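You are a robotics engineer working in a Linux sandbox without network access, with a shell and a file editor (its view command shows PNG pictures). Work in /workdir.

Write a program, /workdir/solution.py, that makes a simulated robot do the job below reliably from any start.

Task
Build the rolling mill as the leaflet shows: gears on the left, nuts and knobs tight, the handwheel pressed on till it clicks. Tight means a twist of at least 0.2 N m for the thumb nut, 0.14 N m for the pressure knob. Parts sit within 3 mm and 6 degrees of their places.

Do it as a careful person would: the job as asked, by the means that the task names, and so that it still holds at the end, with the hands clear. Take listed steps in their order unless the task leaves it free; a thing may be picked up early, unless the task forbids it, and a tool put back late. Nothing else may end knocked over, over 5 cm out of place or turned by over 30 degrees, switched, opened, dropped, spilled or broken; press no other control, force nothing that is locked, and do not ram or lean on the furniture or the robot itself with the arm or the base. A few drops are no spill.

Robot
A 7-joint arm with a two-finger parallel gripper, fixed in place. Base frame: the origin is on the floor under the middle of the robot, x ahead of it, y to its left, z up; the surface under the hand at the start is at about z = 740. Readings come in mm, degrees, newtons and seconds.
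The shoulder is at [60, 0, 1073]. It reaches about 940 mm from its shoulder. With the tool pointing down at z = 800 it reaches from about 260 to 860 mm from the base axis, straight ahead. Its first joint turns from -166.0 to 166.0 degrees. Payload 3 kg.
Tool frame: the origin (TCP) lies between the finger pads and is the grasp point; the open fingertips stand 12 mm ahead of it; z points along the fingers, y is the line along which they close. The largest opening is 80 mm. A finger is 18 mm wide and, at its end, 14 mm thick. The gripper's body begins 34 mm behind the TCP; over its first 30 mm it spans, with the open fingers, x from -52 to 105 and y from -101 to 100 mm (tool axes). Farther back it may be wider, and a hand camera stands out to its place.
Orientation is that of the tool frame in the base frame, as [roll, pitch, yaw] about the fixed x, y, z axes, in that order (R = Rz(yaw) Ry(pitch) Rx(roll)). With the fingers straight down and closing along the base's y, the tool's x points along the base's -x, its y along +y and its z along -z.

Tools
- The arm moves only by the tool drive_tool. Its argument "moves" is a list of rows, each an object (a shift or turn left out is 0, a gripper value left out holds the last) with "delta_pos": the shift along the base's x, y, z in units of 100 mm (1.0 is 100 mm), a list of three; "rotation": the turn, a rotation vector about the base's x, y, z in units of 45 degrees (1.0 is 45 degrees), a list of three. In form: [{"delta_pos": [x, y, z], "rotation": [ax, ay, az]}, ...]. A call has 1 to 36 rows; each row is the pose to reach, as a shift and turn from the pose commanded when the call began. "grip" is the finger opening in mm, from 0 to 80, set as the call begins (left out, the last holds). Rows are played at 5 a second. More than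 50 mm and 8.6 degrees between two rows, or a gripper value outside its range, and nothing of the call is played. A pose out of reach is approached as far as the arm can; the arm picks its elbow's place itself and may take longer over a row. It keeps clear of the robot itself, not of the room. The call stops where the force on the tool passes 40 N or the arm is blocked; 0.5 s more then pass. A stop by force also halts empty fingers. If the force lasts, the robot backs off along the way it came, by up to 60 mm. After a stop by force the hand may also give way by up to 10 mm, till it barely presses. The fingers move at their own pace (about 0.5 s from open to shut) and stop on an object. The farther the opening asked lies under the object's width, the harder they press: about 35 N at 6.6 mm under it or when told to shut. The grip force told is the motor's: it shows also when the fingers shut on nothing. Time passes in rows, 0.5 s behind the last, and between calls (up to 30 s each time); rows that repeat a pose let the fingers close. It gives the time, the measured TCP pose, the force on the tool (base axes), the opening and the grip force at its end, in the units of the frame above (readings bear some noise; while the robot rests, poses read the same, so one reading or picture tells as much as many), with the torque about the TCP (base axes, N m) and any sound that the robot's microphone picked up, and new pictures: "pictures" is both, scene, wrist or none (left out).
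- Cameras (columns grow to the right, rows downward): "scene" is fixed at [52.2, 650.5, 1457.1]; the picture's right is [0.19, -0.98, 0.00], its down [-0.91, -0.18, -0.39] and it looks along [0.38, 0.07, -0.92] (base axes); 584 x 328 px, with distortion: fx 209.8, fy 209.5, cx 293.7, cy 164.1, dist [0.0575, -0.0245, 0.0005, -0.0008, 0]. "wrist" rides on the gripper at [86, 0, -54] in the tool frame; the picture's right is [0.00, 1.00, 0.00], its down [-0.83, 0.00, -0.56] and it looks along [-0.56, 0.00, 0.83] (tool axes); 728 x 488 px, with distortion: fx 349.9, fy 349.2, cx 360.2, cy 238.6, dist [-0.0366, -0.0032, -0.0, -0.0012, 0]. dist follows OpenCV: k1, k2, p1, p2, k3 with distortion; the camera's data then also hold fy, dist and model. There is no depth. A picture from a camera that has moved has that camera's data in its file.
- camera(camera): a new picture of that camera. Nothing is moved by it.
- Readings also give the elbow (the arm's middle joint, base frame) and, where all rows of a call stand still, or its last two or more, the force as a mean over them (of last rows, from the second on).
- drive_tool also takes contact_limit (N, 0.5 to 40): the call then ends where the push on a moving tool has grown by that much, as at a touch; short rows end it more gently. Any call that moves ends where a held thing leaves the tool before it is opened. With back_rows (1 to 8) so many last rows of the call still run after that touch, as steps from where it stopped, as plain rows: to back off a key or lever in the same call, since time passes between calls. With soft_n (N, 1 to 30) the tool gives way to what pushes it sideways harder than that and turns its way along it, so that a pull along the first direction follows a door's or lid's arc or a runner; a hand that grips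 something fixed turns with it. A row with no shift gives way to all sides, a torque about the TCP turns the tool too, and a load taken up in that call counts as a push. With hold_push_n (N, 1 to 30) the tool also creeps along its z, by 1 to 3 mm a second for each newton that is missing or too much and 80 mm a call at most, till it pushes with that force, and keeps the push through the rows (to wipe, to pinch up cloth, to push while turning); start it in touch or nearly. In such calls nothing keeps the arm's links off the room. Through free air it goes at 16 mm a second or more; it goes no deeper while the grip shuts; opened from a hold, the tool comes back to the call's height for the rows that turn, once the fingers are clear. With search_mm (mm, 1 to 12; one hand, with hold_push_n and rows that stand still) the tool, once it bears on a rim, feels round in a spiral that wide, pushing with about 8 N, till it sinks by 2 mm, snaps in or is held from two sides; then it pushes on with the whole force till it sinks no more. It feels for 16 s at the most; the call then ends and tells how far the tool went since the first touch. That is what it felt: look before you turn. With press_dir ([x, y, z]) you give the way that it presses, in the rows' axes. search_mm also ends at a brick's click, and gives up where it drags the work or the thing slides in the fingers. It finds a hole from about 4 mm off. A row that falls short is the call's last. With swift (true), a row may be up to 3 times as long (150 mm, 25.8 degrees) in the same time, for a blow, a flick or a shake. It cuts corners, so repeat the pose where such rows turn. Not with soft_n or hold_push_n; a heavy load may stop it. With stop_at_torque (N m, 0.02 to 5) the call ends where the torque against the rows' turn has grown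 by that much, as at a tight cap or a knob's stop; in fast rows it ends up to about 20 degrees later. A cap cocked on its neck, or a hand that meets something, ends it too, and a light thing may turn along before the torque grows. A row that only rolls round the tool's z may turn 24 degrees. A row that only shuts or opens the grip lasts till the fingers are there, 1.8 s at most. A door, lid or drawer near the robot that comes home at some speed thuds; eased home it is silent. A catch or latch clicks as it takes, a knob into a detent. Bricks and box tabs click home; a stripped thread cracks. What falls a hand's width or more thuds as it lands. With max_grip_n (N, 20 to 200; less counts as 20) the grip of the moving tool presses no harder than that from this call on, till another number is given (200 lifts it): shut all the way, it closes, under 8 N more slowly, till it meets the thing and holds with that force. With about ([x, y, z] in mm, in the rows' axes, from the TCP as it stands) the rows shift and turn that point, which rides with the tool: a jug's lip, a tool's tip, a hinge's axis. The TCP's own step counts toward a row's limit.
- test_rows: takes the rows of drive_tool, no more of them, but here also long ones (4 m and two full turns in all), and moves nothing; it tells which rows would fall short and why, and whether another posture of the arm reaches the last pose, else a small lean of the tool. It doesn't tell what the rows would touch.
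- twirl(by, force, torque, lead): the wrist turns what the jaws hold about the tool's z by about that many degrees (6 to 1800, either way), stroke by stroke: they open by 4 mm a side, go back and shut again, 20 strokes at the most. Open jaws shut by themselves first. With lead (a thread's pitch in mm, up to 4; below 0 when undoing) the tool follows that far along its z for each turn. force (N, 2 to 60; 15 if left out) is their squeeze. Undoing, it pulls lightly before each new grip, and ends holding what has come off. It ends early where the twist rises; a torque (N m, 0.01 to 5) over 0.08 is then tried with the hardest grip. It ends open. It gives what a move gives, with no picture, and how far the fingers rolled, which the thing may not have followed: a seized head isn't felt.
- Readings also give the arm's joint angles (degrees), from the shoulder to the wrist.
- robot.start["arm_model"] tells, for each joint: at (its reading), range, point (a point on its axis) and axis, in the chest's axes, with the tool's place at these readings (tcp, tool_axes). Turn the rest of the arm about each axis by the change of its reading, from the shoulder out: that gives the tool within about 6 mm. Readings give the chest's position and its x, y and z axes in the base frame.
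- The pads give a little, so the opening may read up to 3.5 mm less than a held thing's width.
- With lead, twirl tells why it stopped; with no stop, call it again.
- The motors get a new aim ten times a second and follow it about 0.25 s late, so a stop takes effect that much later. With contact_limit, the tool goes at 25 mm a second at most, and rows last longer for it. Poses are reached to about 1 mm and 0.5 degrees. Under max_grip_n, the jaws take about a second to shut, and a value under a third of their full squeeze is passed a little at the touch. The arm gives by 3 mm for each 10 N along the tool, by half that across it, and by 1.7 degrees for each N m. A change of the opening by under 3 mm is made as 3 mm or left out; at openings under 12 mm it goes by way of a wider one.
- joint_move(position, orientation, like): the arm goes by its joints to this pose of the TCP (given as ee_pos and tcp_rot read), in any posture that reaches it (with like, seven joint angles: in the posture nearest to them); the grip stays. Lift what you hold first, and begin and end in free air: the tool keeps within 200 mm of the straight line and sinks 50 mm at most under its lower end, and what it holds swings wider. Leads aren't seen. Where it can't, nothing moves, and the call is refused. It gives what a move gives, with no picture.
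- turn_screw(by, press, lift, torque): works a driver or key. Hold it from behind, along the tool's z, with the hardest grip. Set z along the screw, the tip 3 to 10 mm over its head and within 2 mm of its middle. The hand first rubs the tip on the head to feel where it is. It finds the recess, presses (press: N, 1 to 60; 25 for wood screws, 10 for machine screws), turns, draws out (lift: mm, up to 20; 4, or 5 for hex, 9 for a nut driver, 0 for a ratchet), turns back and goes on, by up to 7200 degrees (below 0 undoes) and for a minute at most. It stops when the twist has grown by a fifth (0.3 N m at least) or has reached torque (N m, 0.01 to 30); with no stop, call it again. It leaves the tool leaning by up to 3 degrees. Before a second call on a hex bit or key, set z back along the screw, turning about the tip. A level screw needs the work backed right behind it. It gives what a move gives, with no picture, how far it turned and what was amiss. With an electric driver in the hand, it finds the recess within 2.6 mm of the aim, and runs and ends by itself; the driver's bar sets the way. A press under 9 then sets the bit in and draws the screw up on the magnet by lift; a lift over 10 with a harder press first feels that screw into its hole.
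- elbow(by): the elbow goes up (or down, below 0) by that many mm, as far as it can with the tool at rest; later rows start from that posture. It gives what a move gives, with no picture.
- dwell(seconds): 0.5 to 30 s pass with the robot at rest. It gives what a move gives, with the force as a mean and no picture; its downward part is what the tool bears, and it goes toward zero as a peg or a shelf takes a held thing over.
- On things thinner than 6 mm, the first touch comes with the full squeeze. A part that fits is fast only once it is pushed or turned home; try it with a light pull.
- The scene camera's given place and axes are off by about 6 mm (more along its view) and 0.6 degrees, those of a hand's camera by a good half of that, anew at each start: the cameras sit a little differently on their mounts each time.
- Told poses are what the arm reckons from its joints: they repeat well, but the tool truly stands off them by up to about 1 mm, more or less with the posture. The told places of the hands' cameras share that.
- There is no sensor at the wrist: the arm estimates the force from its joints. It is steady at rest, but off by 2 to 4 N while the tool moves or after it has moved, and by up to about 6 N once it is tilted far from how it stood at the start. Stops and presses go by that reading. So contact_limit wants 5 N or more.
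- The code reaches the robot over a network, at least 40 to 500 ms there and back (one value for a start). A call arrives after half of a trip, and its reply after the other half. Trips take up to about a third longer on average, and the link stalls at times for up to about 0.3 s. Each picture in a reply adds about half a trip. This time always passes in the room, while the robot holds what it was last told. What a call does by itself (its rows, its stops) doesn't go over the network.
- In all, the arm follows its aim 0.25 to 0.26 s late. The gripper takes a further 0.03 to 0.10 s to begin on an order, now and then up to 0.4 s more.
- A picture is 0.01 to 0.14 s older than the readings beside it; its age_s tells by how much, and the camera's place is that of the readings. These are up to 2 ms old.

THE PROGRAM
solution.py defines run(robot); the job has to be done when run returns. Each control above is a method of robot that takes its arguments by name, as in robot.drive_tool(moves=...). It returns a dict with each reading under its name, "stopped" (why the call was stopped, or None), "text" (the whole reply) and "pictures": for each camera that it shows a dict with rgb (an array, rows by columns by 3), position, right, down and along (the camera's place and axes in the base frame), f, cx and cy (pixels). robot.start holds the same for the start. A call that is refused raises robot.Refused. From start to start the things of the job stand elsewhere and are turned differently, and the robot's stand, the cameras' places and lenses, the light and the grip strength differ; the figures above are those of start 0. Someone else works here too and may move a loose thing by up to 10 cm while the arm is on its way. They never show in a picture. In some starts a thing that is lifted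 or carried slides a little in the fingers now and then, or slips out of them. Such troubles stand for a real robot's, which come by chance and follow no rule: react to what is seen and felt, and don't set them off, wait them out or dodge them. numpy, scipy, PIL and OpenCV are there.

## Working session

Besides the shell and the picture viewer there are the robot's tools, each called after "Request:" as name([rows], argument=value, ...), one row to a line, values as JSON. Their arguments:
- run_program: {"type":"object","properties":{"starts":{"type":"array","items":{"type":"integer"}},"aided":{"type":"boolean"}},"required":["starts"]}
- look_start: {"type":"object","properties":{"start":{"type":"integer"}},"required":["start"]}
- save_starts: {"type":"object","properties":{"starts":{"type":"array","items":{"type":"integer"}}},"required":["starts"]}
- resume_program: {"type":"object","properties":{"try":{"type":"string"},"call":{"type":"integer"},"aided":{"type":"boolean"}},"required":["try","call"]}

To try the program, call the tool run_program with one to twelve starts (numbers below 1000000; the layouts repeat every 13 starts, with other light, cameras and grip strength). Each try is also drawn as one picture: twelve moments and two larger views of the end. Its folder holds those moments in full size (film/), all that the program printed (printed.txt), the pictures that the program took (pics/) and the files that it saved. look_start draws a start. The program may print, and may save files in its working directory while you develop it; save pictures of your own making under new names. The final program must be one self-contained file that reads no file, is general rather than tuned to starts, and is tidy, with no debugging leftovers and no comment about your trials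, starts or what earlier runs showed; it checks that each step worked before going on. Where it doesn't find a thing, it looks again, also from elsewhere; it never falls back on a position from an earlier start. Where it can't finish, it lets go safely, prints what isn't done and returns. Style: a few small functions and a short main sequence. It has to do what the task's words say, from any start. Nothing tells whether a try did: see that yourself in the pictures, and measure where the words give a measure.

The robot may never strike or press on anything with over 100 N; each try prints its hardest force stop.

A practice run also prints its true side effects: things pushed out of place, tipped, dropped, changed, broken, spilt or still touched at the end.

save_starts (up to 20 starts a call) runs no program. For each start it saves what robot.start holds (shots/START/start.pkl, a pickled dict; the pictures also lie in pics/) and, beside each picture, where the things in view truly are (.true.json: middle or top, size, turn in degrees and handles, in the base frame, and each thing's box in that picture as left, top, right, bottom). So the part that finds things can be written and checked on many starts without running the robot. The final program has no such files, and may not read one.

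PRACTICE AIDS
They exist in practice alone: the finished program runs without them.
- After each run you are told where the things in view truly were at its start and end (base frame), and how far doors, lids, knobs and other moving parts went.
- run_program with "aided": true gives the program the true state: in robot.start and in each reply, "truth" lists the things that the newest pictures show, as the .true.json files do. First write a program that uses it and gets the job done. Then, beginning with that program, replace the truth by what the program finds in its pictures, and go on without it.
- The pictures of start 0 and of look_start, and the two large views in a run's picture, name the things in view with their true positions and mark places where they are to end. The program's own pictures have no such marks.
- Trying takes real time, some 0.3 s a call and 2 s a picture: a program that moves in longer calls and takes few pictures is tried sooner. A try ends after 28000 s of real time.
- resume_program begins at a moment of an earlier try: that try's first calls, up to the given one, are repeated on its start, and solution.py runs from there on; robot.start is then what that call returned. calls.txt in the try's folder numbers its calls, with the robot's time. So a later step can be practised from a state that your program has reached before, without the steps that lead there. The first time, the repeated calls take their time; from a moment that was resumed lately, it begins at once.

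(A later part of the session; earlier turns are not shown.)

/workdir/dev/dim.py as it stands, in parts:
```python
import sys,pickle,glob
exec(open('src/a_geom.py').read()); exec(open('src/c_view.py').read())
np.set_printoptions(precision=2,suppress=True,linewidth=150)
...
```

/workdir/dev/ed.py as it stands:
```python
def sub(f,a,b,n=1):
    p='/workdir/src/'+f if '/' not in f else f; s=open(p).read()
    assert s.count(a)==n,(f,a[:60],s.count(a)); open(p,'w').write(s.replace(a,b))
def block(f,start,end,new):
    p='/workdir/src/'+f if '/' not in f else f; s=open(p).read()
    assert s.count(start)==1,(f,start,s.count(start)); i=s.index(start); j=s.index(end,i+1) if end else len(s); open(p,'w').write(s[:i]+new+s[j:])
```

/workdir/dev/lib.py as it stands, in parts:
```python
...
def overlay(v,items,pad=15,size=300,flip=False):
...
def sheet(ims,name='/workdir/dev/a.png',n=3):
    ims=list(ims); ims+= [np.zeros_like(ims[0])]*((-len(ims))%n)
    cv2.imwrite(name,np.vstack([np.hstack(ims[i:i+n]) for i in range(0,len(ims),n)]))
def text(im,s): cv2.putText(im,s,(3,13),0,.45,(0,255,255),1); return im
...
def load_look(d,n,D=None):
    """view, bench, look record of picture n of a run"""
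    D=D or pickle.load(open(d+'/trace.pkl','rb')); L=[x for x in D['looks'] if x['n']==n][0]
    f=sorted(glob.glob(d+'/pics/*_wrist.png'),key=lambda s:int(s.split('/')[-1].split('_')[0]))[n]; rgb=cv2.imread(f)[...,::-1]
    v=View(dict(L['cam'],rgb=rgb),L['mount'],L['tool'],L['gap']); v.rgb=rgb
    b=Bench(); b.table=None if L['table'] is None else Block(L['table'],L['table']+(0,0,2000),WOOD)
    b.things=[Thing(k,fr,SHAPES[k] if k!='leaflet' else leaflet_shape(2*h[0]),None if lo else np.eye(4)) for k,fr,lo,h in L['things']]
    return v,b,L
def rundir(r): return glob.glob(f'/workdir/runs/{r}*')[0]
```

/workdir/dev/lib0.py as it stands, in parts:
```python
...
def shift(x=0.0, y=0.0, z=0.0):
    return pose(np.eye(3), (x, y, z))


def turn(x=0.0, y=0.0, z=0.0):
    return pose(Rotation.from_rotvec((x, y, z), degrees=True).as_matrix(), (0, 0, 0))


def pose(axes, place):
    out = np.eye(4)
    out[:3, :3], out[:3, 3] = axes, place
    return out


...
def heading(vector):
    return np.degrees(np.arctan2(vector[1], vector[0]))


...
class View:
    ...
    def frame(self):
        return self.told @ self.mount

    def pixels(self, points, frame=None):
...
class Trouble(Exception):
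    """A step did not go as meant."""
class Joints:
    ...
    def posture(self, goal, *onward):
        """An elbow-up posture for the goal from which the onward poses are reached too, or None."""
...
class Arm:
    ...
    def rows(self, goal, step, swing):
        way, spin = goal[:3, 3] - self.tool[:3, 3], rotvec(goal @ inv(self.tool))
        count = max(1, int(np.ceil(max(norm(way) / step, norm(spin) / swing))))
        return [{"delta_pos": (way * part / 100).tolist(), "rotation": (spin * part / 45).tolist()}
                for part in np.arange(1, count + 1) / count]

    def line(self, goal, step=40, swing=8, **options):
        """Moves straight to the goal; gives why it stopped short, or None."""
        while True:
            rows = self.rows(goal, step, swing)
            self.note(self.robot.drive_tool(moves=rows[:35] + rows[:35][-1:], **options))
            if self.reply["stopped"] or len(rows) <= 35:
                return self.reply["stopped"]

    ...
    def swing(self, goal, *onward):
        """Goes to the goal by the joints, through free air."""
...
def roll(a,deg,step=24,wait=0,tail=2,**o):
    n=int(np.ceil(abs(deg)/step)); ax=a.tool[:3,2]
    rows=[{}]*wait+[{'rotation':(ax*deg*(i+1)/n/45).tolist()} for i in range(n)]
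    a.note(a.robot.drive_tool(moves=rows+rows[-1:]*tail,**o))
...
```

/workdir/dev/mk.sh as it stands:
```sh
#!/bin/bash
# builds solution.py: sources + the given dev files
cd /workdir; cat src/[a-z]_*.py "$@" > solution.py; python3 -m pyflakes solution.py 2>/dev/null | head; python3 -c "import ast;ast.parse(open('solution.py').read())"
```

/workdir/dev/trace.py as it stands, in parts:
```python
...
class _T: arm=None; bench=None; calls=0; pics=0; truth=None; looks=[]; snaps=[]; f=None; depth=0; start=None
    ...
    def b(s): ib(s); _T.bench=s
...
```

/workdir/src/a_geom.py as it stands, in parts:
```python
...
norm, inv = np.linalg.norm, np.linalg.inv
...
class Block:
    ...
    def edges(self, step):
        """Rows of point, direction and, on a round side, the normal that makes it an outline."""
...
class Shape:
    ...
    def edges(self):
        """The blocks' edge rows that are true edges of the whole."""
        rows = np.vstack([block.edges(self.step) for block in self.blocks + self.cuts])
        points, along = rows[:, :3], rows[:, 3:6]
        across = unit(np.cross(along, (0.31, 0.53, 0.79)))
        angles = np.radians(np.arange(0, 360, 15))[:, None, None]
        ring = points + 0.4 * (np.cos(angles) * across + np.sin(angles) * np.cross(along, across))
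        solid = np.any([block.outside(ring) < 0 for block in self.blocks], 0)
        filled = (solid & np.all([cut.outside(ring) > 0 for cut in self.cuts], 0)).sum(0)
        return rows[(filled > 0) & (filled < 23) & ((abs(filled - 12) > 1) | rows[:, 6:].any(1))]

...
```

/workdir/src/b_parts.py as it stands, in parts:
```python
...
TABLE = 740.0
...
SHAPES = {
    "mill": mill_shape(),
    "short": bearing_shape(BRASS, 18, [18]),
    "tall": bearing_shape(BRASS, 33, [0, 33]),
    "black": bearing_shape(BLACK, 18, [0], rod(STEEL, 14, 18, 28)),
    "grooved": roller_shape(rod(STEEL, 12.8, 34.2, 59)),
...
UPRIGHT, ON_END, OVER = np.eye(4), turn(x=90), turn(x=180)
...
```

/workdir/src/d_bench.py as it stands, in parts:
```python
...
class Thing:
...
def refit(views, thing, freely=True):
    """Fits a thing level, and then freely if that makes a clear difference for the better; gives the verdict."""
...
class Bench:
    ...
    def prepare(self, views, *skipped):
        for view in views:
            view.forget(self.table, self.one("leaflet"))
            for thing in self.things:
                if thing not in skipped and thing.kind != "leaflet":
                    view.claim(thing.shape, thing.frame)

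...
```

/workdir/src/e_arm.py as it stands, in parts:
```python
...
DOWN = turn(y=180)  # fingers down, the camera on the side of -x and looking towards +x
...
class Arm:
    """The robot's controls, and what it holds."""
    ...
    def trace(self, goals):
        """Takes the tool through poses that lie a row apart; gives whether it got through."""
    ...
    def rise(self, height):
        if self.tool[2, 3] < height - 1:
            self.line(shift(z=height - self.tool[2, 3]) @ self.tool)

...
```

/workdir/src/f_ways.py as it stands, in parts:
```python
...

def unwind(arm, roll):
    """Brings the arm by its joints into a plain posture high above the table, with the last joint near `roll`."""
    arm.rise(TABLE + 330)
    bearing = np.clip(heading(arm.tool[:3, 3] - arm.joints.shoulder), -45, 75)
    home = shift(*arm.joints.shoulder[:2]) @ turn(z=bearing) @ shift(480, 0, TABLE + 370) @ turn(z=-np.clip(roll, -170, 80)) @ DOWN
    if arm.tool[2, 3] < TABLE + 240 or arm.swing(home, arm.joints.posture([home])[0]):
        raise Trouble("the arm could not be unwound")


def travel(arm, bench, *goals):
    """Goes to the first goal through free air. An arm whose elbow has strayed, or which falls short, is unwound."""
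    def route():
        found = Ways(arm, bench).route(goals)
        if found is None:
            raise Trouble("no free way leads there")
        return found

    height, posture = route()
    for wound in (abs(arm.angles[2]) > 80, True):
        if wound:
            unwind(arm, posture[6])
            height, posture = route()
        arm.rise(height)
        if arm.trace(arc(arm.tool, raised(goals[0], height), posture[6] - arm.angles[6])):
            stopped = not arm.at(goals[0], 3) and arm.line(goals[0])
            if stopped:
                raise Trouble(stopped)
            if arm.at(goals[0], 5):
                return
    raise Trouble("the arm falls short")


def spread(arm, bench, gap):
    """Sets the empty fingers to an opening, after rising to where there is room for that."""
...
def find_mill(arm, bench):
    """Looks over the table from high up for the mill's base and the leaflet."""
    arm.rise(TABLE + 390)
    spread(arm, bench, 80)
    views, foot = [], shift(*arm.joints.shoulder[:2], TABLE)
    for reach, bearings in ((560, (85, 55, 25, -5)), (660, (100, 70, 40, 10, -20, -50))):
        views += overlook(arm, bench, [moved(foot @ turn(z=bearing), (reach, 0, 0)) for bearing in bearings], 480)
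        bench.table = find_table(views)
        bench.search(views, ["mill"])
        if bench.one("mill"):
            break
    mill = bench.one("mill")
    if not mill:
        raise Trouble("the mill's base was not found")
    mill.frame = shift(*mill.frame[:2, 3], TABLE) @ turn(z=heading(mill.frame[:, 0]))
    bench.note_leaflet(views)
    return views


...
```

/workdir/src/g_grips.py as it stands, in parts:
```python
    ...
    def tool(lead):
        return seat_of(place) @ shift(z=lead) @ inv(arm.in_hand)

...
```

View /workdir/runs/037_start58/film.png

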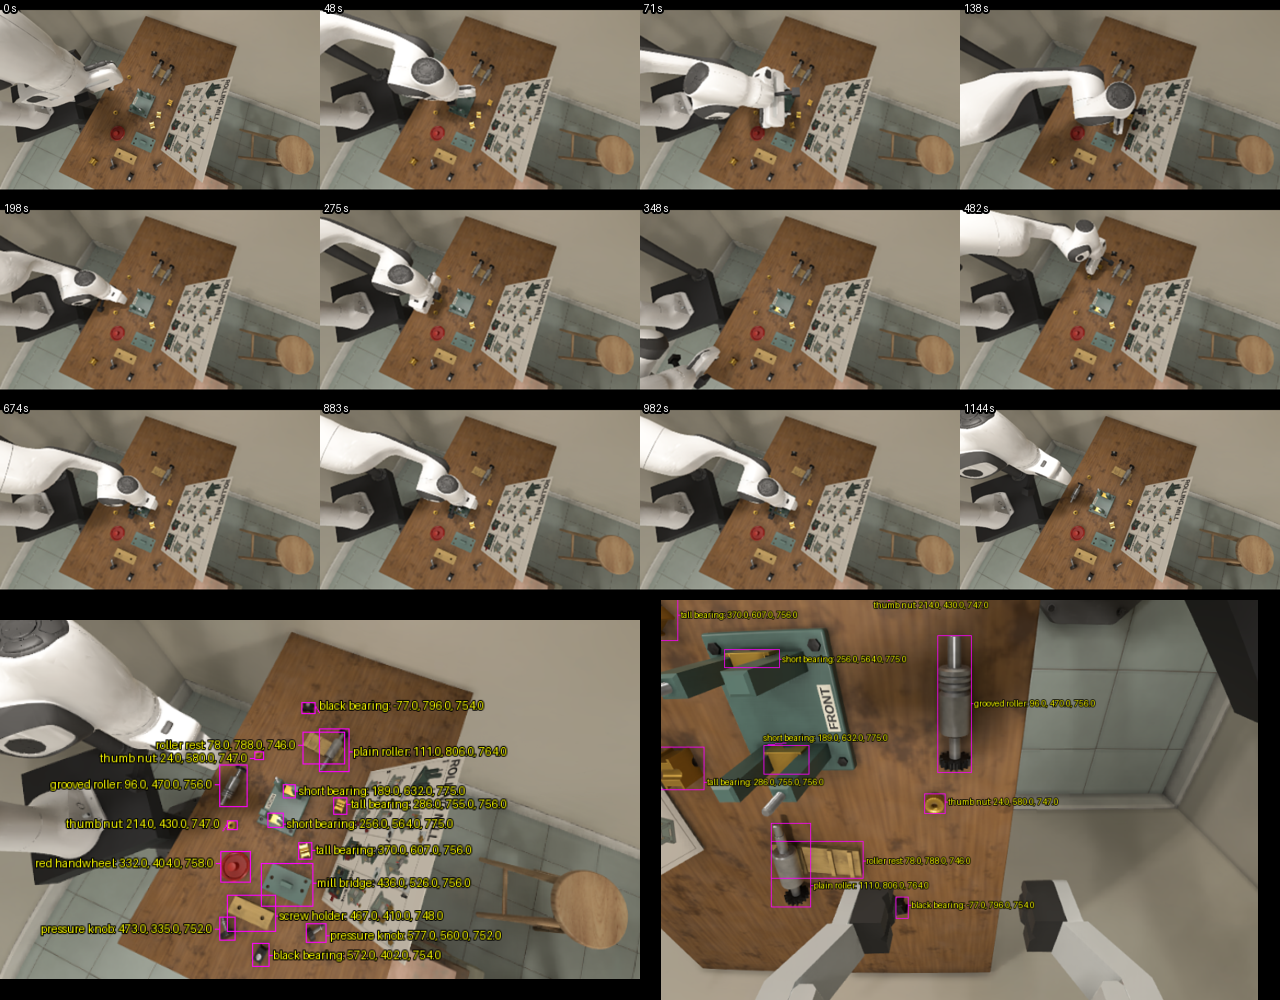

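```bash
cd /workdir; grep -n 'pic \|review\|> take' runs/037_start58/log.txt | cut -c1-130 | sed -n 20,75p; cat dev/lk.py; cat dev/r1.py; grep -h 'tilt' runs/03[2-7]*/log.txt | grep '< locate' | awk '{for(i=1;i<=NF;i++) if($i=="tilt") {split($(i+1),a,"/"); d=a[1]-a[2]; if(d<0)d=-d; if(d>15) print}}' | grep -v 'grooved\|plain' | cut -c1-120
```

```text
54:  . 45 pic 20
55:  > review short[ 26.3 121.2   9. ] r0 err[ 0.  -1.3  0. ] tilt 0/0
56:  < review short[ 26.2 120.9   9. ] r0 err[-0.2 -1.7  0. ] tilt 0/0 cpu1.0
62: > take w40 open 60 skew 0 cost 28
67:  . 50 pic 21
82: . 60 pic 22
84: . 62 pic 23
87: . 65 pic 24
89: . 67 pic 25
96:  . 69 pic 26
98:  . 71 pic 27
99:  > review short[ 10.2 189.8   9. ] r0 err[ 0.  -1.4  0. ] tilt 0/0
100:  < review short[ 10.1 189.6   9. ] r0 err[-0.  -1.6  0. ] tilt 0/0 cpu1.0
106: > take w40 open 60 skew 0 cost 28
109:  . 74 pic 28
128:  . 89 pic 29
130:  . 91 pic 30
131:  > review short[  20. -180.    9.] r0 err[ 1.7 -0.6  0. ] tilt 0/0
132:  < review short[  18.3 -180.6    9. ] r0 err[-0.1 -1.2  0. ] tilt 0/0 cpu1.0
136: > take w25 open 45 skew 0 cost 0
140:  . 95 pic 31
160: . 108 pic 32
163: . 111 pic 33
165: . 113 pic 34
168: . 116 pic 35
175:  . 118 pic 36
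177:  . 120 pic 37
178:  > review short[  35.2 -142.4    9. ] r0 err[-0.2 -1.2  0. ] tilt 0/180
179:  < review short[  35.6 -142.3    9. ] r0 err[ 0.3 -1.1  0. ] tilt 0/180 cpu0.8
183: > take w25 open 45 skew 0 cost 0
188:  . 125 pic 38
199:   . 133 pic 39
234:  . 157 pic 40
236:  . 159 pic 41
237:  > review short[ 392.3 -107.9    9. ] r0 err[-0.2 -1.1  0. ] tilt 0/0
238:  < review short[ 392.3 -108.5    9. ] r0 err[-0.1 -1.7  0. ] tilt 0/0 cpu1.0
242: > take w25 open 45 skew 0 cost 0
245:  . 162 pic 42
257:   . 171 pic 43
267: . 177 pic 44
269: . 179 pic 45
272: . 182 pic 46
275: . 185 pic 47
282:  . 187 pic 48
285:  . 190 pic 49
286:  > review short[-111.7  -36.9    9. ] r0 err[-0.  -1.8  0. ] tilt 0/180
287:  < review short[-111.7  -36.2    9. ] r0 err[-0.1 -1.2  0. ] tilt 0/180 cpu1.0
293: > take w40 open 52 skew 0 cost 28
299:  . 196 pic 50
318:  . 211 pic 51
320:  . 213 pic 52
321:  > review short[-220. -120.    9.] r0 err[2.7 0.5 0. ] tilt 0/180
322:  < review short[-222.4 -121.3    9. ] r0 err[ 0.3 -0.8  0. ] tilt 0/180 cpu0.9
326: > take w25 open 45 skew 0 cost 0
330:  . 217 pic 53
343:   . 227 pic 54
# lk.py RUN n,n,n [size] : the held part (or the whole picture) with the model as believed before the look
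exec(open('dev/lib.py').read())
d=rundir(sys.argv[1]); D=pickle.load(open(d+'/trace.pkl','rb')); ims=[]
for n in map(int,sys.argv[2].split(',')):
    v,b,L=load_look(d,n,D)
    if L['held'] and len(sys.argv)>3: ims.append(text(overlay(v,[(SHAPES[L['held'][0]],L['tool']@L['held'][1])],40,int(sys.argv[3]),True),str(n)))
    else: b.prepare([v]); ims.append(text(whole(v,[t for t in b.things if t.kind!='leaflet'],.75),str(n)))
sheet(ims,n=min(len(ims),4 if len(sys.argv)>3 else 3))
exec(open('dev/lib.py').read())
d=rundir(sys.argv[1]); D=pickle.load(open(d+'/trace.pkl','rb')); ns=list(map(int,sys.argv[2].split(',')))
vs=[load_look(d,n,D) for n in ns]; b=vs[0][1]; views=[v[0] for v in vs]
t=min([x for x in b.things if x.kind in('grooved','plain') and x.loose],key=lambda x:norm(x.middle-views[0].eye))
b.prepare(views,t); ims=[]
for k in ('grooved','plain'):
    th=Thing(k,t.frame.copy(),SHAPES[k]); vd=refit(views,th); print(k,vd, th.frame[:3,3])
    ims+=[text(overlay(v,[(th.shape,th.frame)],30,400),k) for v in views]
sheet(ims,n=4)
 < locate short[  35.6 -142.3    9. ] r0 err[ 0.3 -1.1  0. ] tilt 0/180 cpu1.7
 < locate short[-111.7  -36.2    9. ] r0 err[-0.1 -1.2  0. ] tilt 0/180 cpu2.1
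 < locate short[-222.4 -121.3    9. ] r0 err[ 0.3 -0.8  0. ] tilt 0/180 cpu1.6
```

```bash
cd /workdir; export OMP_NUM_THREADS=1; cat > dev/r2.py <<'EOF'
# r2.py RUN n,n KIND : all rests of the kind on the nearest loose thing
exec(open('dev/lib.py').read())
d=rundir(sys.argv[1]); D=pickle.load(open(d+'/trace.pkl','rb')); ims=[]
for group in sys.argv[2].split('/'):
  ns=list(map(int,group.split(','))); kind=sys.argv[3]
  vs=[load_look(d,n,D) for n in ns]; b=vs[0][1]; views=[v[0] for v in vs]
  t=min([x for x in b.things if x.kind==kind and x.loose],key=lambda x:norm(views[0].pixels(x.middle)-views[0].centre))
  b.prepare(views,t)
  for nm,fr in (('up',t.frame),('over',t.frame@shift(z=18)@OVER)):
    th=Thing(kind,fr.copy(),SHAPES[kind]); vd=refit(views,th); print(ns,nm,vd, th.frame[:3,3])
    ims+=[text(overlay(v,[(th.shape,th.frame)],12,300),nm) for v in views]
sheet(ims,n=4)
EOF
python3 dev/r2.py 037_start58 36,37/48,49/40,41 short
```

```text
[36, 37] up Verdict(merit=np.float64(3203.5714136842716), paint=np.float64(0.9489495132684144), edges=np.float64(0.5828102839715523), area=np.float64(2201.3174945064716)) [146.4  471.04 740.  ]
[36, 37] over Verdict(merit=np.float64(3482.189906580751), paint=np.float64(0.947454289465661), edges=np.float64(0.6313065442345667), area=np.float64(2206.6999895014287)) [146.46 470.97 758.  ]
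[48, 49] up Verdict(merit=np.float64(3339.029520561292), paint=np.float64(0.8811311780567966), edges=np.float64(0.6197870420862289), area=np.float64(2274.291461490723)) [117.05 650.19 740.  ]
[48, 49] over Verdict(merit=np.float64(3623.9150260336282), paint=np.float64(0.8806901376459053), edges=np.float64(0.6820816030926968), area=np.float64(2273.596424619038)) [117.06 650.19 758.  ]
[40, 41] up Verdict(merit=np.float64(3387.537094526173), paint=np.float64(0.9057828868844469), edges=np.float64(0.672950362002335), area=np.float64(2206.9175768258747)) [422.74 242.9  740.  ]
[40, 41] over Verdict(merit=np.float64(3211.0267859708265), paint=np.float64(0.9056710269644761), edges=np.float64(0.6173569825139665), area=np.float64(2206.6327315970084)) [422.73 242.91 758.  ]
```

View /workdir/dev/a.png

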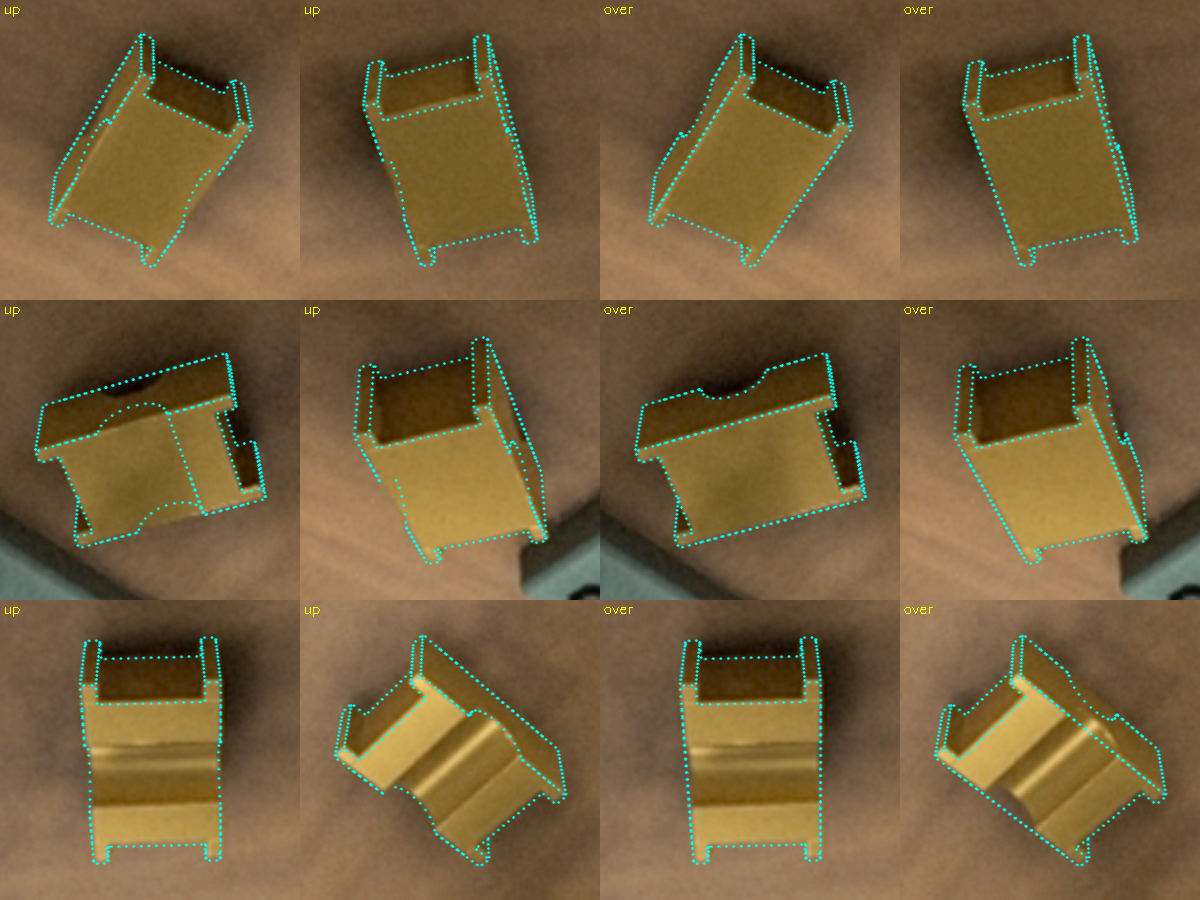

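```bash
cd /workdir; export OMP_NUM_THREADS=1; cp -r src old/src_037; python3 - <<'EOF'
exec(open('/workdir/dev/ed.py').read())
sub('a_geom.py','''        return rows[(filled > 0)''','''        rows[abs(filled - 12) > 4, 6:] = 0
        return rows[(filled > 0)''')
EOF
python3 dev/r2.py 037_start58 36,37/48,49/40,41 short; python3 - <<'EOF'
exec(open('/workdir/dev/lib.py').read())
import importlib
for k,s in SHAPES.items(): print(k,len(s.edges),(~s.edges[:,6:].any(1)).sum())
EOF
head -40 runs/037_start46/log.txt | cut -c1-220; cat runs/037_start46/printed.txt | cut -c1-250 | head
```

```text
[36, 37] up Verdict(merit=np.float64(3044.56723377036), paint=np.float64(0.9484849412649174), edges=np.float64(0.5260339963833868), area=np.float64(2203.471584178448)) [146.4  471.05 740.  ]
[36, 37] over Verdict(merit=np.float64(3480.3814123332245), paint=np.float64(0.9475741490791383), edges=np.float64(0.6304358791391669), area=np.float64(2206.3389719427414)) [146.47 470.97 758.  ]
[48, 49] up Verdict(merit=np.float64(3196.5796321806815), paint=np.float64(0.88074173555857), edges=np.float64(0.5665467409391673), area=np.float64(2273.9933011459084)) [117.06 650.18 740.  ]
[48, 49] over Verdict(merit=np.float64(3627.14831492173), paint=np.float64(0.8813545775445278), edges=np.float64(0.6814073560528761), area=np.float64(2272.4791215264268)) [117.06 650.19 758.  ]
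[40, 41] up Verdict(merit=np.float64(3496.1835006684237), paint=np.float64(0.9064683747281022), edges=np.float64(0.6543868196996816), area=np.float64(2206.593350985037)) [422.8  242.93 740.  ]
[40, 41] over Verdict(merit=np.float64(3213.2147651088812), paint=np.float64(0.9056710407022123), edges=np.float64(0.6173092172587233), area=np.float64(2206.6281160597337)) [422.73 242.91 758.  ]
mill 1956 1524
short 589 402
tall 878 504
black 805 450
grooved 2016 480
plain 2376 528
bridge 1320 744
nut 624 192
knob 1080 288
wheel 1200 768
holder 840 456
rest 388 388
PLAN {5: [0.9778904941153952], 6: [0.6672643283015631], 7: [0.9135380037271441], 8: [1], 9: [0.7575166966416125]}
> find_mill 
 . 1 5s d21  [ -96.   440.7 1140.2] t12 F [1.9 1.4 2.3] g 80.0 q15,-80,57,129,70,100,-31  
 > unwind 
  . 2 5s j0  [ -96.   440.7 1140.2] t12 F [1.9 1.4 2.3] g 80.0 q15,-80,57,129,70,100,-31  
 ! unwind it found no way there; nothing moved
! find_mill it found no way there; nothing moved
> recover 
< recover  cpu0.0
> find_mill 
 . 3 7s d21  [ -82.1  449.4 1138.2] t14 F [0.  1.2 1.3] g 80.0 q3,-95,52,129,81,114,-50  
 > unwind 
  . 4 7s j0  [ -82.1  449.4 1138.2] t14 F [0.  1.2 1.3] g 80.0 q3,-95,52,129,81,114,-50  
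 ! unwind it found no way there; nothing moved
! find_mill it found no way there; nothing moved
> recover 
< recover  cpu0.0
> find_mill 
 . 5 8s d21  [ -82.2  449.4 1138.3] t14 F [0.  1.2 1.2] g 80.0 q3,-96,52,129,81,114,-50  
 > unwind 
  . 6 8s j0  [ -82.2  449.4 1138.3] t14 F [0.  1.2 1.2] g 80.0 q3,-96,52,129,81,114,-50  
 ! unwind it found no way there; nothing moved
! find_mill it found no way there; nothing moved
> recover 
< recover  cpu0.0
> find_mill 
 . 7 9s d21  [ -82.2  449.4 1138.3] t14 F [0.  1.2 1.4] g 80.0 q3,-96,52,129,81,114,-50  
 > unwind 
  . 8 9s j0  [ -82.2  449.4 1138.3] t14 F [0.  1.2 1.4] g 80.0 q3,-96,52,129,81,114,-50  
 ! unwind it found no way there; nothing moved
! find_mill it found no way there; nothing moved
> recover 
< recover  cpu0.0
> find_mill 
 . 9 10s d21  [ -82.2  449.4 1138.3] t14 F [0.  1.3 1.3] g 80.0 q3,-96,52,129,81,114,-50  
 > unwind 
  . 10 10s j0  [ -82.2  449.4 1138.3] t14 F [0.  1.3 1.3] g 80.0 q3,-96,52,129,81,114,-50  
 ! unwind it found no way there; nothing moved
! find_mill it found no way there; nothing moved
> recover 
Trying again: it found no way there; nothing moved.
Trying again: it found no way there; nothing moved.
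Trying again: it found no way there; nothing moved.
Trying again: it found no way there; nothing moved.
Trying again: it found no way there; nothing moved.
Trying again: it found no way there; nothing moved.
Trying again: it found no way there; nothing moved.
Trying again: it found no way there; nothing moved.
Stopped: the mill's base could not be made out. Not mounted: short bearing, short bearing, grooved roller, tall bearing, tall bearing, plain roller, black bearing, black bearing, bridge, thumb nut, thumb nut.
calls 16 pics 0 cpu 1 t 13
```

```bash
cd /workdir; for d in runs/032_start*; do echo $d; grep -m5 '^ *\. [0-9]* [0-9]*s' $d/log.txt | sed -e 's/  */ /g' | cut -c1-150; done; python3 - <<'EOF'
import pickle,glob,numpy as np
for d in sorted(glob.glob('/workdir/runs/032_start*'))+['/workdir/runs/037_start52']:
    s=pickle.load(open(d+'/trace.pkl','rb'))['start']; p=s['ee_pos']; print(d[-2:],p,s['tcp_rot'],round(np.degrees(np.arctan2(p[1],p[0]))),s['joint angles'])
print(s['arm_model'])
EOF
```

```text
runs/032_start40
 . 1 1s d2 [ 1.7 484.1 1130.2] t0 F [ 0.9 -1.7 2.2] g 80.0 q50,-18,43,124,13,70,87 
 . 2 6s d21 [ 53.9 504.3 1128.9] t18 F [0.2 0.6 0.9] g 80.0 q70,-20,20,135,9,46,-56 
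 . 3 11s d19 [ 105.8 517. 1126.3] t34 F [1. 0.5 2.7] g 80.0 q90,-20,-5,145,-4,22,-177 
 . 5 13s d8 [ 358.2 425.4 1127.1] t34 F [-0.3 1.5 2.3] g 80.0 q70,-21,-15,145,-12,22,-171 
 . 7 16s d8 [ 530.2 219.3 1127.6] t34 F [0.1 0.8 1.2] g 80.0 q49,-22,-24,144,-22,23,-164 
runs/032_start41
 . 1 2s d3 [ 69.5 427.9 1129.9] t0 F [ 0.1 -0.7 -0.9] g 80.0 q68,-24,18,134,8,70,82 
 . 2 7s d21 [ 87.3 475.4 1128.2] t18 F [-0.8 -0.3 2.2] g 80.0 q91,-24,-4,140,-3,46,-51 
 . 3 12s d19 [ 105.1 517.3 1127.3] t34 F [-1.4 0. 0.7] g 80.0 q112,-23,-28,144,-23,23,-164 
 . 5 15s d8 [ 358.8 424.9 1127.2] t34 F [-1. 0.7 1.5] g 80.0 q91,-25,-36,143,-32,26,-157 
 . 7 18s d8 [ 530.1 219. 1126.6] t34 F [-0.9 -0.6 0.5] g 80.0 q70,-28,-45,143,-40,28,-151 
runs/032_start42
 . 1 1s d4 [ 398. 276.7 1129.7] t0 F [ 0.4 0.4 -1.6] g 80.0 q37,-22,2,132,1,69,39 
 . 2 6s d21 [ 270. 429.8 1128.2] t18 F [-0.2 -1.1 -0.6] g 80.0 q68,-23,-4,140,-2,45,-74 
 . 3 10s d19 [ 105.6 517.4 1127.7] t34 F [-2.5 0.3 -1. ] g 80.0 q98,-21,-13,145,-12,22,-171 
 . 5 13s d8 [ 357.8 424.6 1126.5] t34 F [-3.3 2. 0.2] g 80.0 q79,-22,-25,144,-20,23,-165 
 . 7 15s d8 [ 530.6 219.7 1127.2] t34 F [-2.4 3.6 0.5] g 80.0 q58,-24,-33,143,-29,25,-159 
runs/032_start43
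 . 1 1s d3 [-101.5 474.4 1130.2] t0 F [-0.9 -1.3 0.6] g 80.0 q60,-15,45,121,11,70,100 
 . 2 6s d21 [ 3.9 507.9 1128.4] t18 F [-2.1 -0.1 0.8] g 80.0 q76,-18,19,134,9,46,-50 
 . 3 10s d19 [ 104.7 516.7 1127.1] t34 F [-3. 0. -0.6] g 80.0 q93,-21,-8,145,-6,22,-176 
 . 5 13s d8 [ 358.6 425.1 1126.6] t34 F [-0.9 0.8 1.3] g 80.0 q72,-21,-17,144,-15,22,-169 
 . 7 15s d8 [ 531.2 219.5 1127.4] t34 F [-0.8 0.8 1.5] g 80.0 q51,-23,-27,144,-23,23,-164 
runs/032_start44
 . 1 5s d21 [ 280.1 423.2 1129.2] t18 F [ 0.6 -0.4 -2.2] g 80.0 q68,-24,-6,140,-3,46,-75 
 . 2 10s d19 [ 105.7 517.4 1126.9] t34 F [ 1. 0.2 -2.6] g 80.0 q99,-21,-15,145,-12,22,-171 
 . 4 13s d8 [ 357.3 424.5 1127.2] t34 F [ 1.7 -2.2 -1.7] g 80.0 q80,-22,-25,144,-22,23,-165 
 . 6 16s d8 [ 530.7 219.5 1126.8] t34 F [ 0.9 -0.7 -2. ] g 80.0 q58,-24,-34,144,-29,25,-159 
 . 8 19s d8 [ 577.3 -45.5 1126.8] t35 F [ 0.7 -1.6 -0.8] g 80.0 q36,-26,-42,143,-38,27,-153 
runs/032_start45
 . 1 1s d4 [ -43. 419.6 1129.8] t0 F [-0.3 -0.2 -1. ] g 79.9 q65,-27,33,133,16,71,90 
 . 2 6s d21 [ 27.5 477.1 1127.9] t18 F [ 1.2 -1.5 -1.1] g 79.9 q87,-24,7,140,4,46,-49 
 . 3 11s d19 [ 104.9 517.5 1127.6] t34 F [-0.2 0.2 -0.1] g 79.9 q106,-22,-21,144,-17,23,-168 
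 . 5 13s d8 [ 357.6 424.6 1126.2] t34 F [-0.2 2.1 0.5] g 79.9 q85,-24,-31,144,-26,24,-161 
 . 7 16s d8 [ 530.7 219.8 1127.4] t34 F [-1.3 1.4 0.8] g 79.9 q63,-25,-38,143,-34,26,-155 
runs/032_start46
 . 1 5s d21 [ -96. 440.7 1140.2] t12 F [1.9 1.4 2.3] g 80.0 q15,-80,57,129,70,100,-31 
 . 2 5s d19 [ -96. 440.7 1140.2] t12 F [1.9 1.4 2.3] g 80.0 q15,-80,57,129,70,100,-31 
runs/032_start47
 . 1 1s d4 [ 358.3 326.5 1129.5] t0 F [ 0.4 -1.7 -0.7] g 79.9 q46,-21,1,132,0,69,47 
 . 2 6s d21 [ 243.4 445.8 1129.1] t18 F [ 0.3 -0.9 0.3] g 79.9 q75,-23,-7,139,-4,46,-69 
 . 3 11s d19 [ 105.4 517.3 1126.4] t34 F [ 2. -0.4 1.1] g 79.9 q104,-22,-20,144,-17,22,-168 
 . 5 13s d8 [ 357.7 424.5 1126.9] t34 F [-0.1 1.1 1. ] g 79.9 q85,-24,-31,144,-26,23,-162 
 . 7 15s d8 [ 530.3 220.3 1127. ] t34 F [0.2 0.2 0.8] g 79.9 q63,-25,-38,143,-33,26,-156 
runs/032_start48
 . 1 2s d4 [ 192. 336.9 1130.2] t0 F [-0.4 -3. 0.1] g 80.0 q67,-36,1,144,1,72,68 
 . 2 7s d21 [ 159.4 433.9 1128.5] t18 F [ 0. -0.6 -0.5] g 80.0 q100,-32,-21,145,-16,48,-50 
 . 3 12s d19 [ 105.3 517.6 1126.3] t34 F [-2. -1. -0.5] g 80.0 q128,-27,-43,142,-38,28,-153 
 . 5 15s d8 [ 357.6 424.8 1126.9] t34 F [-1.1 -0.2 0. ] g 80.0 q106,-31,-50,142,-47,31,-147 
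 . 7 18s d8 [ 530.9 218.6 1127.4] t34 F [-1.3 -0.6 1.4] g 80.0 q84,-36,-56,140,-55,36,-142 
runs/032_start49
 . 1 2s d5 [ 210.3 471.8 1130. ] t0 F [ 0.1 -1.1 -0.2] g 80.0 q70,-11,2,122,0,69,72 
 . 2 6s d21 [ 156.6 499. 1128.2] t18 F [ 0.1 -0.8 -1.7] g 80.0 q87,-18,-7,135,-3,45,-58 
 . 3 11s d19 [ 105.4 517.1 1127.5] t34 F [-0.4 2. 0.1] g 80.0 q110,-22,-26,144,-23,23,-164 
 . 5 13s d8 [ 358.3 425.3 1126.8] t34 F [-2. 2.2 0. ] g 80.0 q89,-24,-34,144,-29,25,-160 
 . 7 15s d8 [ 530.8 218.6 1127.2] t34 F [-2.2 1.2 -1.7] g 80.0 q67,-27,-42,143,-39,27,-152 
runs/032_start50
 . 1 2s d5 [ 371. 413.9 1129.5] t0 F [-0.8 -0.4 -0.7] g 80.0 q51,-7,2,118,0,69,53 
 . 2 6s d21 [ 236.8 487.3 1128.4] t18 F [ 0. -1.7 1.4] g 80.0 q71,-16,-1,133,-0,45,-69 
 . 3 11s d19 [ 105. 516.5 1127.1] t34 F [-0.4 0.2 -0.7] g 80.0 q98,-21,-14,145,-11,22,-172 
 . 5 13s d8 [ 358.3 425.2 1127.3] t34 F [-0.6 -0.6 0.6] g 80.0 q77,-22,-23,144,-19,23,-166 
 . 7 16s d8 [ 529.9 219.7 1126.3] t34 F [-1.1 -0.8 0.9] g 80.0 q56,-24,-31,144,-28,24,-160 
runs/032_start51
 . 1 1s d2 [ 346.1 -211.6 1130.1] t0 F [ 0.6 -0.6 -1.2] g 80.0 q-30,-37,-6,144,-4,72,-33 
 . 2 6s d21 [ 420.9 209.1 1128.3] t18 F [-2.8 -0.9 -1.6] g 80.0 q27,-35,3,149,4,48,-112 
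 . 3 10s d19 [ 105.5 517.9 1127.4] t34 F [-2. 0.6 -2. ] g 80.0 q78,-20,8,144,6,22,-184 
 . 5 13s d8 [ 358.6 424.6 1126.7] t34 F [-1.2 0.5 -2.4] g 80.0 q56,-20,-2,145,-1,21,-179 
 . 7 16s d8 [ 530.1 219.5 1126.9] t34 F [-2.1 1.1 -0.5] g 80.0 q37,-21,-12,145,-10,21,-173 
40 [1.5, 484.2, 1127.2] [180.0, 0.0, 180.0] 90 [49.8, -17.4, 42.8, 123.8, 12.6, 69.7, 86.8]
41 [69.5, 428.1, 1087.3] [-180.0, 0.0, 180.0] 81 [68.3, -22.7, 18.8, 138.7, 8.0, 63.1, 82.2]
42 [398.0, 277.5, 1061.6] [-179.9, 0.0, -180.0] 35 [37.3, -18.3, 1.9, 139.8, 0.7, 58.6, 38.8]
43 [-101.1, 474.6, 1092.3] [-180.0, 0.0, -180.0] 102 [55.4, -14.1, 50.2, 125.3, 12.0, 64.4, 99.5]
44 [411.7, 256.8, 1131.2] [-180.0, 0.0, 180.0] 32 [36.1, -21.8, 0.0, 132.6, 0.0, 69.2, 36.1]
45 [-42.9, 419.9, 1040.7] [-180.0, 0.0, -180.0] 96 [65.7, -22.1, 36.6, 142.2, 15.6, 56.9, 91.5]
46 [-171.8, 372.8, 1146.4] [179.9, -0.1, -179.9] 115 [63.2, -34.9, 48.1, 128.8, 25.9, 77.5, 99.5]
47 [358.5, 327.3, 1042.6] [-180.0, 0.0, -180.0] 42 [47.2, -16.1, 0.4, 140.7, 0.1, 55.4, 47.5]
48 [192.6, 337.6, 1052.1] [-180.0, 0.0, -180.0] 60 [68.1, -32.0, 0.4, 152.8, 0.2, 59.2, 68.4]
49 [210.3, 472.0, 1039.9] [180.0, 0.0, 180.0] 66 [71.0, -6.9, 1.3, 131.4, 0.2, 55.4, 72.2]
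50 [371.3, 413.8, 1039.3] [180.0, 0.0, -180.0] 48 [52.2, -3.1, 0.8, 127.1, 0.1, 56.0, 53.0]
51 [346.1, -211.5, 1120.9] [180.0, 0.0, 180.0] -31 [-29.9, -36.8, -5.5, 145.7, -3.5, 71.0, -33.2]
52 [-149.8, 461.4, 1060.7] [179.9, 0.0, -179.9] 108 [82.6, -7.3, 31.0, 127.4, 4.4, 58.9, 111.0]
{'at': [82.55, -7.31, 31.02, 127.44, 4.37, 58.85, 111.03], 'range': [[-164.0, 164.0], [-99.0, 99.0], [-164.0, 164.0], [6.0, 174.0], [-164.0, 164.0], [-33.0, 179.0], [-209.0, 119.0]], 'point': [[60.0, 0.0, 0.0], [60.0, 0.0, 0.0], [54.8, -39.9, 313.4], [21.7, 35.2, 322.4], [-117.8, 379.3, 194.6], [-117.8, 379.3, 194.6], [-149.5, 461.6, 87.7]], 'axis': [[0.0, 0.0, 1.0], [-0.9916, 0.1297, 0.0], [-0.0165, -0.1262, 0.9919], [-0.916, -0.3957, -0.0656], [-0.3082, 0.799, -0.5163], [-0.9329, -0.3601, -0.0003], [-0.0001, 0.0011, -1.0]], 'slides': [False, False, False, False, False, False, False], 'tcp': [-149.5, 461.7, -12.3], 'tool_axes': [[-1.0, -0.0014, 0.0001], [-0.0013, 1.0, 0.0011], [-0.0001, 0.0011, -1.0]]}
```

```bash
cd /workdir; export OMP_NUM_THREADS=1; python3 - <<'EOF'
exec(open('/workdir/dev/ed.py').read())
block('f_ways.py','def unwind(arm, roll):','def travel(','''def unwind(arm, roll):
    """Brings the arm by its joints into a plain posture high above the table, with the last joint near `roll`.
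    Where that is refused, the hand first goes straight out, which draws the elbow away from the robot."""
    arm.rise(TABLE + 330)
    bearing = np.clip(heading(arm.tool[:3, 3] - arm.joints.shoulder), -45, 75)
    for reach in (480, 540, 620):
        home = shift(*arm.joints.shoulder[:2]) @ turn(z=bearing) @ shift(reach, 0, TABLE + 370) @ turn(z=-np.clip(roll, -170, 80)) @ DOWN
        if reach > 480:
            arm.line(pose(arm.tool[:3, :3], home[:3, 3]))
        with contextlib.suppress(Trouble):
            if arm.tool[2, 3] > TABLE + 240 and not arm.swing(home, arm.joints.posture([home])[0]):
                return
    raise Trouble("the arm could not be unwound")


''')
sub('f_ways.py','''    arm.rise(TABLE + 390)
    spread(arm, bench, 80)
''','''    unwind(arm, -170)
    spread(arm, bench, 80)
''')
EOF
cat > dev/x3.py <<'EOF'
def run(robot):
    for k in ('arm_model','chest axes','chest position'): robot.start.setdefault(k,pickle.load(open('/workdir/runs/037_start46/trace.pkl','rb'))['start'][k])
    arm=Arm(robot); _T.arm=arm
    try: unwind(arm,-170)
    except Trouble as e: print(e)
    print(open('log.txt').read())
EOF
dev/mk.sh dev/trace.py dev/x3.py
```

```text
(no output)
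```

Request:
resume_program(try="037_start46", call=5)

```text
start 46: the program ran to its end; ended at 12 s after 5 calls; force stops 0; side effects: none; picture: runs/038_start46/film.png
truly, at the start (base frame, mm): short bearing middle [4.0, 583.0, 749.0], turned 66.0 degrees; tall bearing middle [92.0, 638.0, 756.0], turned -35.0 degrees; black bearing middle [356.0, 629.0, 754.0], turned -76.0 degrees; short bearing middle [238.0, 388.0, 749.0], turned -116.0 degrees; tall bearing middle [225.0, 474.0, 756.0], turned 49.0 degrees; black bearing middle [290.0, 249.0, 754.0], turned -127.0 degrees; grooved roller middle [141.0, 731.0, 764.0], turned 29.0 degrees; plain roller middle [210.0, 761.0, 764.0], turned -148.0 degrees; mill bridge middle [434.0, 536.0, 756.0], turned -77.0 degrees; thumb nut middle [84.0, 496.0, 747.0], turned -107.0 degrees; pressure knob middle [355.0, 191.0, 752.0], turned -98.0 degrees; thumb nut middle [114.0, 453.0, 747.0], turned 135.0 degrees; pressure knob middle [469.0, 393.0, 752.0], turned 117.0 degrees; red handwheel middle [320.0, 432.0, 758.0], turned -65.0 degrees
truly, at the end (base frame, mm): short bearing middle [4.0, 583.0, 749.0], turned 66.0 degrees; tall bearing middle [92.0, 638.0, 756.0], turned -35.0 degrees; black bearing middle [356.0, 629.0, 754.0], turned -76.0 degrees; short bearing middle [238.0, 388.0, 749.0], turned -116.0 degrees; tall bearing middle [225.0, 474.0, 756.0], turned 49.0 degrees; black bearing middle [290.0, 249.0, 754.0], turned -127.0 degrees; grooved roller middle [141.0, 731.0, 764.0], turned 29.0 degrees; plain roller middle [210.0, 761.0, 764.0], turned -148.0 degrees; mill bridge middle [434.0, 536.0, 756.0], turned -77.0 degrees; thumb nut middle [84.0, 496.0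, 747.0], turned -107.0 degrees; pressure knob middle [355.0, 191.0, 752.0], turned -98.0 degrees; thumb nut middle [114.0, 453.0, 747.0], turned 135.0 degrees; pressure knob middle [469.0, 393.0, 752.0], turned 117.0 degrees; red handwheel middle [320.0, 432.0, 758.0], turned -65.0 degrees
the arm could not be unwound
> unwind 
 . 1 10s j0  [ -82.2  449.7 1139. ] t13 F [0.  2.2 1.2] g 80.0 q2,-95,52,129,80,115,-50  
 . 2 11s d11  [ -82.2  449.7 1139. ] t13 F [0.1 2.2 1.2] g 80.0 q2,-95,52,129,80,115,-50  
 . 3 11s j0  [ -82.2  449.7 1139. ] t13 F [0.1 2.2 1.2] g 80.0 q2,-95,52,129,80,115,-50  
 . 4 12s d13  [ -82.2  449.7 1139. ] t13 F [0.  2.2 1.2] g 80.0 q2,-95,52,129,80,115,-50  
 . 5 12s j0  [ -82.2  449.7 1139. ] t13 F [0.  2.2 1.2] g 80.0 q2,-95,52,129,80,115,-50  
! unwind the arm could not be unwound
```

Request:
save_starts(starts=[200,201,202,203,204,205,206,207,208,209,210,211,212,213,214,215,216,217,218,219])

```text
shots/200: start.pkl, pics/000_scene.true.json, pics/000_wrist.true.json
shots/201: start.pkl, pics/000_scene.true.json, pics/000_wrist.true.json
shots/202: start.pkl, pics/000_scene.true.json, pics/000_wrist.true.json
shots/203: start.pkl, pics/000_scene.true.json, pics/000_wrist.true.json
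shots/204: start.pkl, pics/000_scene.true.json, pics/000_wrist.true.json
shots/205: start.pkl, pics/000_scene.true.json, pics/000_wrist.true.json
shots/206: start.pkl, pics/000_scene.true.json, pics/000_wrist.true.json
shots/207: start.pkl, pics/000_scene.true.json, pics/000_wrist.true.json
shots/208: start.pkl, pics/000_scene.true.json, pics/000_wrist.true.json
shots/209: start.pkl, pics/000_scene.true.json, pics/000_wrist.true.json
shots/210: start.pkl, pics/000_scene.true.json, pics/000_wrist.true.json
shots/211: start.pkl, pics/000_scene.true.json, pics/000_wrist.true.json
shots/212: start.pkl, pics/000_scene.true.json, pics/000_wrist.true.json
shots/213: start.pkl, pics/000_scene.true.json, pics/000_wrist.true.json
shots/214: start.pkl, pics/000_scene.true.json, pics/000_wrist.true.json
shots/215: start.pkl, pics/000_scene.true.json, pics/000_wrist.true.json
shots/216: start.pkl, pics/000_scene.true.json, pics/000_wrist.true.json
shots/217: start.pkl, pics/000_scene.true.json, pics/000_wrist.true.json
shots/218: start.pkl, pics/000_scene.true.json, pics/000_wrist.true.json
shots/219: start.pkl, pics/000_scene.true.json, pics/000_wrist.true.json
```

```bash
cd /workdir; export OMP_NUM_THREADS=1; python3 - <<'EOF'
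import pickle,numpy as np
for n in range(200,220):
    s=pickle.load(open(f'/workdir/shots/{n}/start.pkl','rb')); p=s['ee_pos']; print(n,n%13,p,round(np.degrees(np.arctan2(p[1],p[0]))),np.round(s['joint angles']).astype(int).tolist())
EOF
cat > dev/x3.py <<'EOF'
def run(robot):
    for k in ('arm_model','chest axes','chest position'): robot.start.setdefault(k,pickle.load(open('/workdir/runs/037_start46/trace.pkl','rb'))['start'][k])
    arm=Arm(robot); _T.arm=arm
    for i in range(6):
        for s in (1,-1):
            d=np.zeros(6); d[i]=s*(0.3 if i<3 else 0.17)
            r=robot.test_rows(moves=[dict(delta_pos=(d[:3]*k).tolist(),rotation=(d[3:]*k).tolist()) for k in (1,2,3)])
            print(i,s,r['text'][:230].replace('\n',' '))
    arm.roll(120,8); print(arm.reply['text'][:200])
    try: unwind(arm,-170)
    except Trouble as e: print(e)
    print(open('log.txt').read())
EOF
dev/mk.sh dev/trace.py dev/x3.py
```

```text
200 5 [484.4, 220.3, 1037.8] 24 [27, -10, 0, 135, 0, 55, 27]
201 6 [218.9, 470.9, 1135.2] 65 [70, -11, 1, 121, 0, 70, 71]
202 7 [-13.3, 403.2, 1054.1] 92 [61, -28, 37, 144, 19, 60, 85]
203 8 [465.4, -86.5, 1036.7] -11 [-11, -21, -1, 146, 0, 55, -12]
204 9 [379.4, 184.7, 1140.7] 26 [26, -34, 3, 141, 2, 73, 28]
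205 10 [399.8, 92.0, 1120.4] 13 [13, -37, 2, 146, 1, 71, 14]
206 11 [141.3, 483.5, 1129.2] 74 [77, -12, 3, 123, 1, 69, 80]
207 12 [343.8, 341.9, 1082.4] 45 [50, -18, 0, 136, 0, 62, 50]
208 0 [388.6, 372.4, 1098.1] 44 [48, -10, 0, 126, 0, 64, 48]
209 1 [435.2, 148.5, 1133.3] 19 [19, -28, 2, 137, 1, 70, 20]
210 2 [392.9, 284.9, 1101.9] 36 [40, -20, 0, 136, 0, 65, 40]
211 3 [304.9, 377.5, 1125.3] 51 [56, -19, 1, 131, 0, 68, 57]
212 4 [433.6, 223.5, 1118.3] 27 [30, -22, 1, 134, 0, 67, 31]
213 5 [498.2, 225.7, 1098.7] 24 [26, -11, 2, 126, 0, 64, 27]
214 6 [336.3, 377.9, 1113.9] 48 [54, -16, 0, 129, 0, 66, 54]
215 7 [66.4, 442.1, 1082.2] 81 [66, -20, 22, 137, 8, 62, 82]
216 8 [330.9, 367.4, 1067.3] 48 [59, -15, -5, 136, -2, 59, 55]
217 9 [125.7, 471.4, 1094.5] 75 [76, -13, 6, 130, 1, 64, 81]
218 10 [187.1, 332.2, 1061.8] 61 [68, -34, 1, 153, 0, 61, 69]
219 11 [103.4, 457.7, 1056.5] 77 [72, -14, 12, 136, 4, 58, 82]
```

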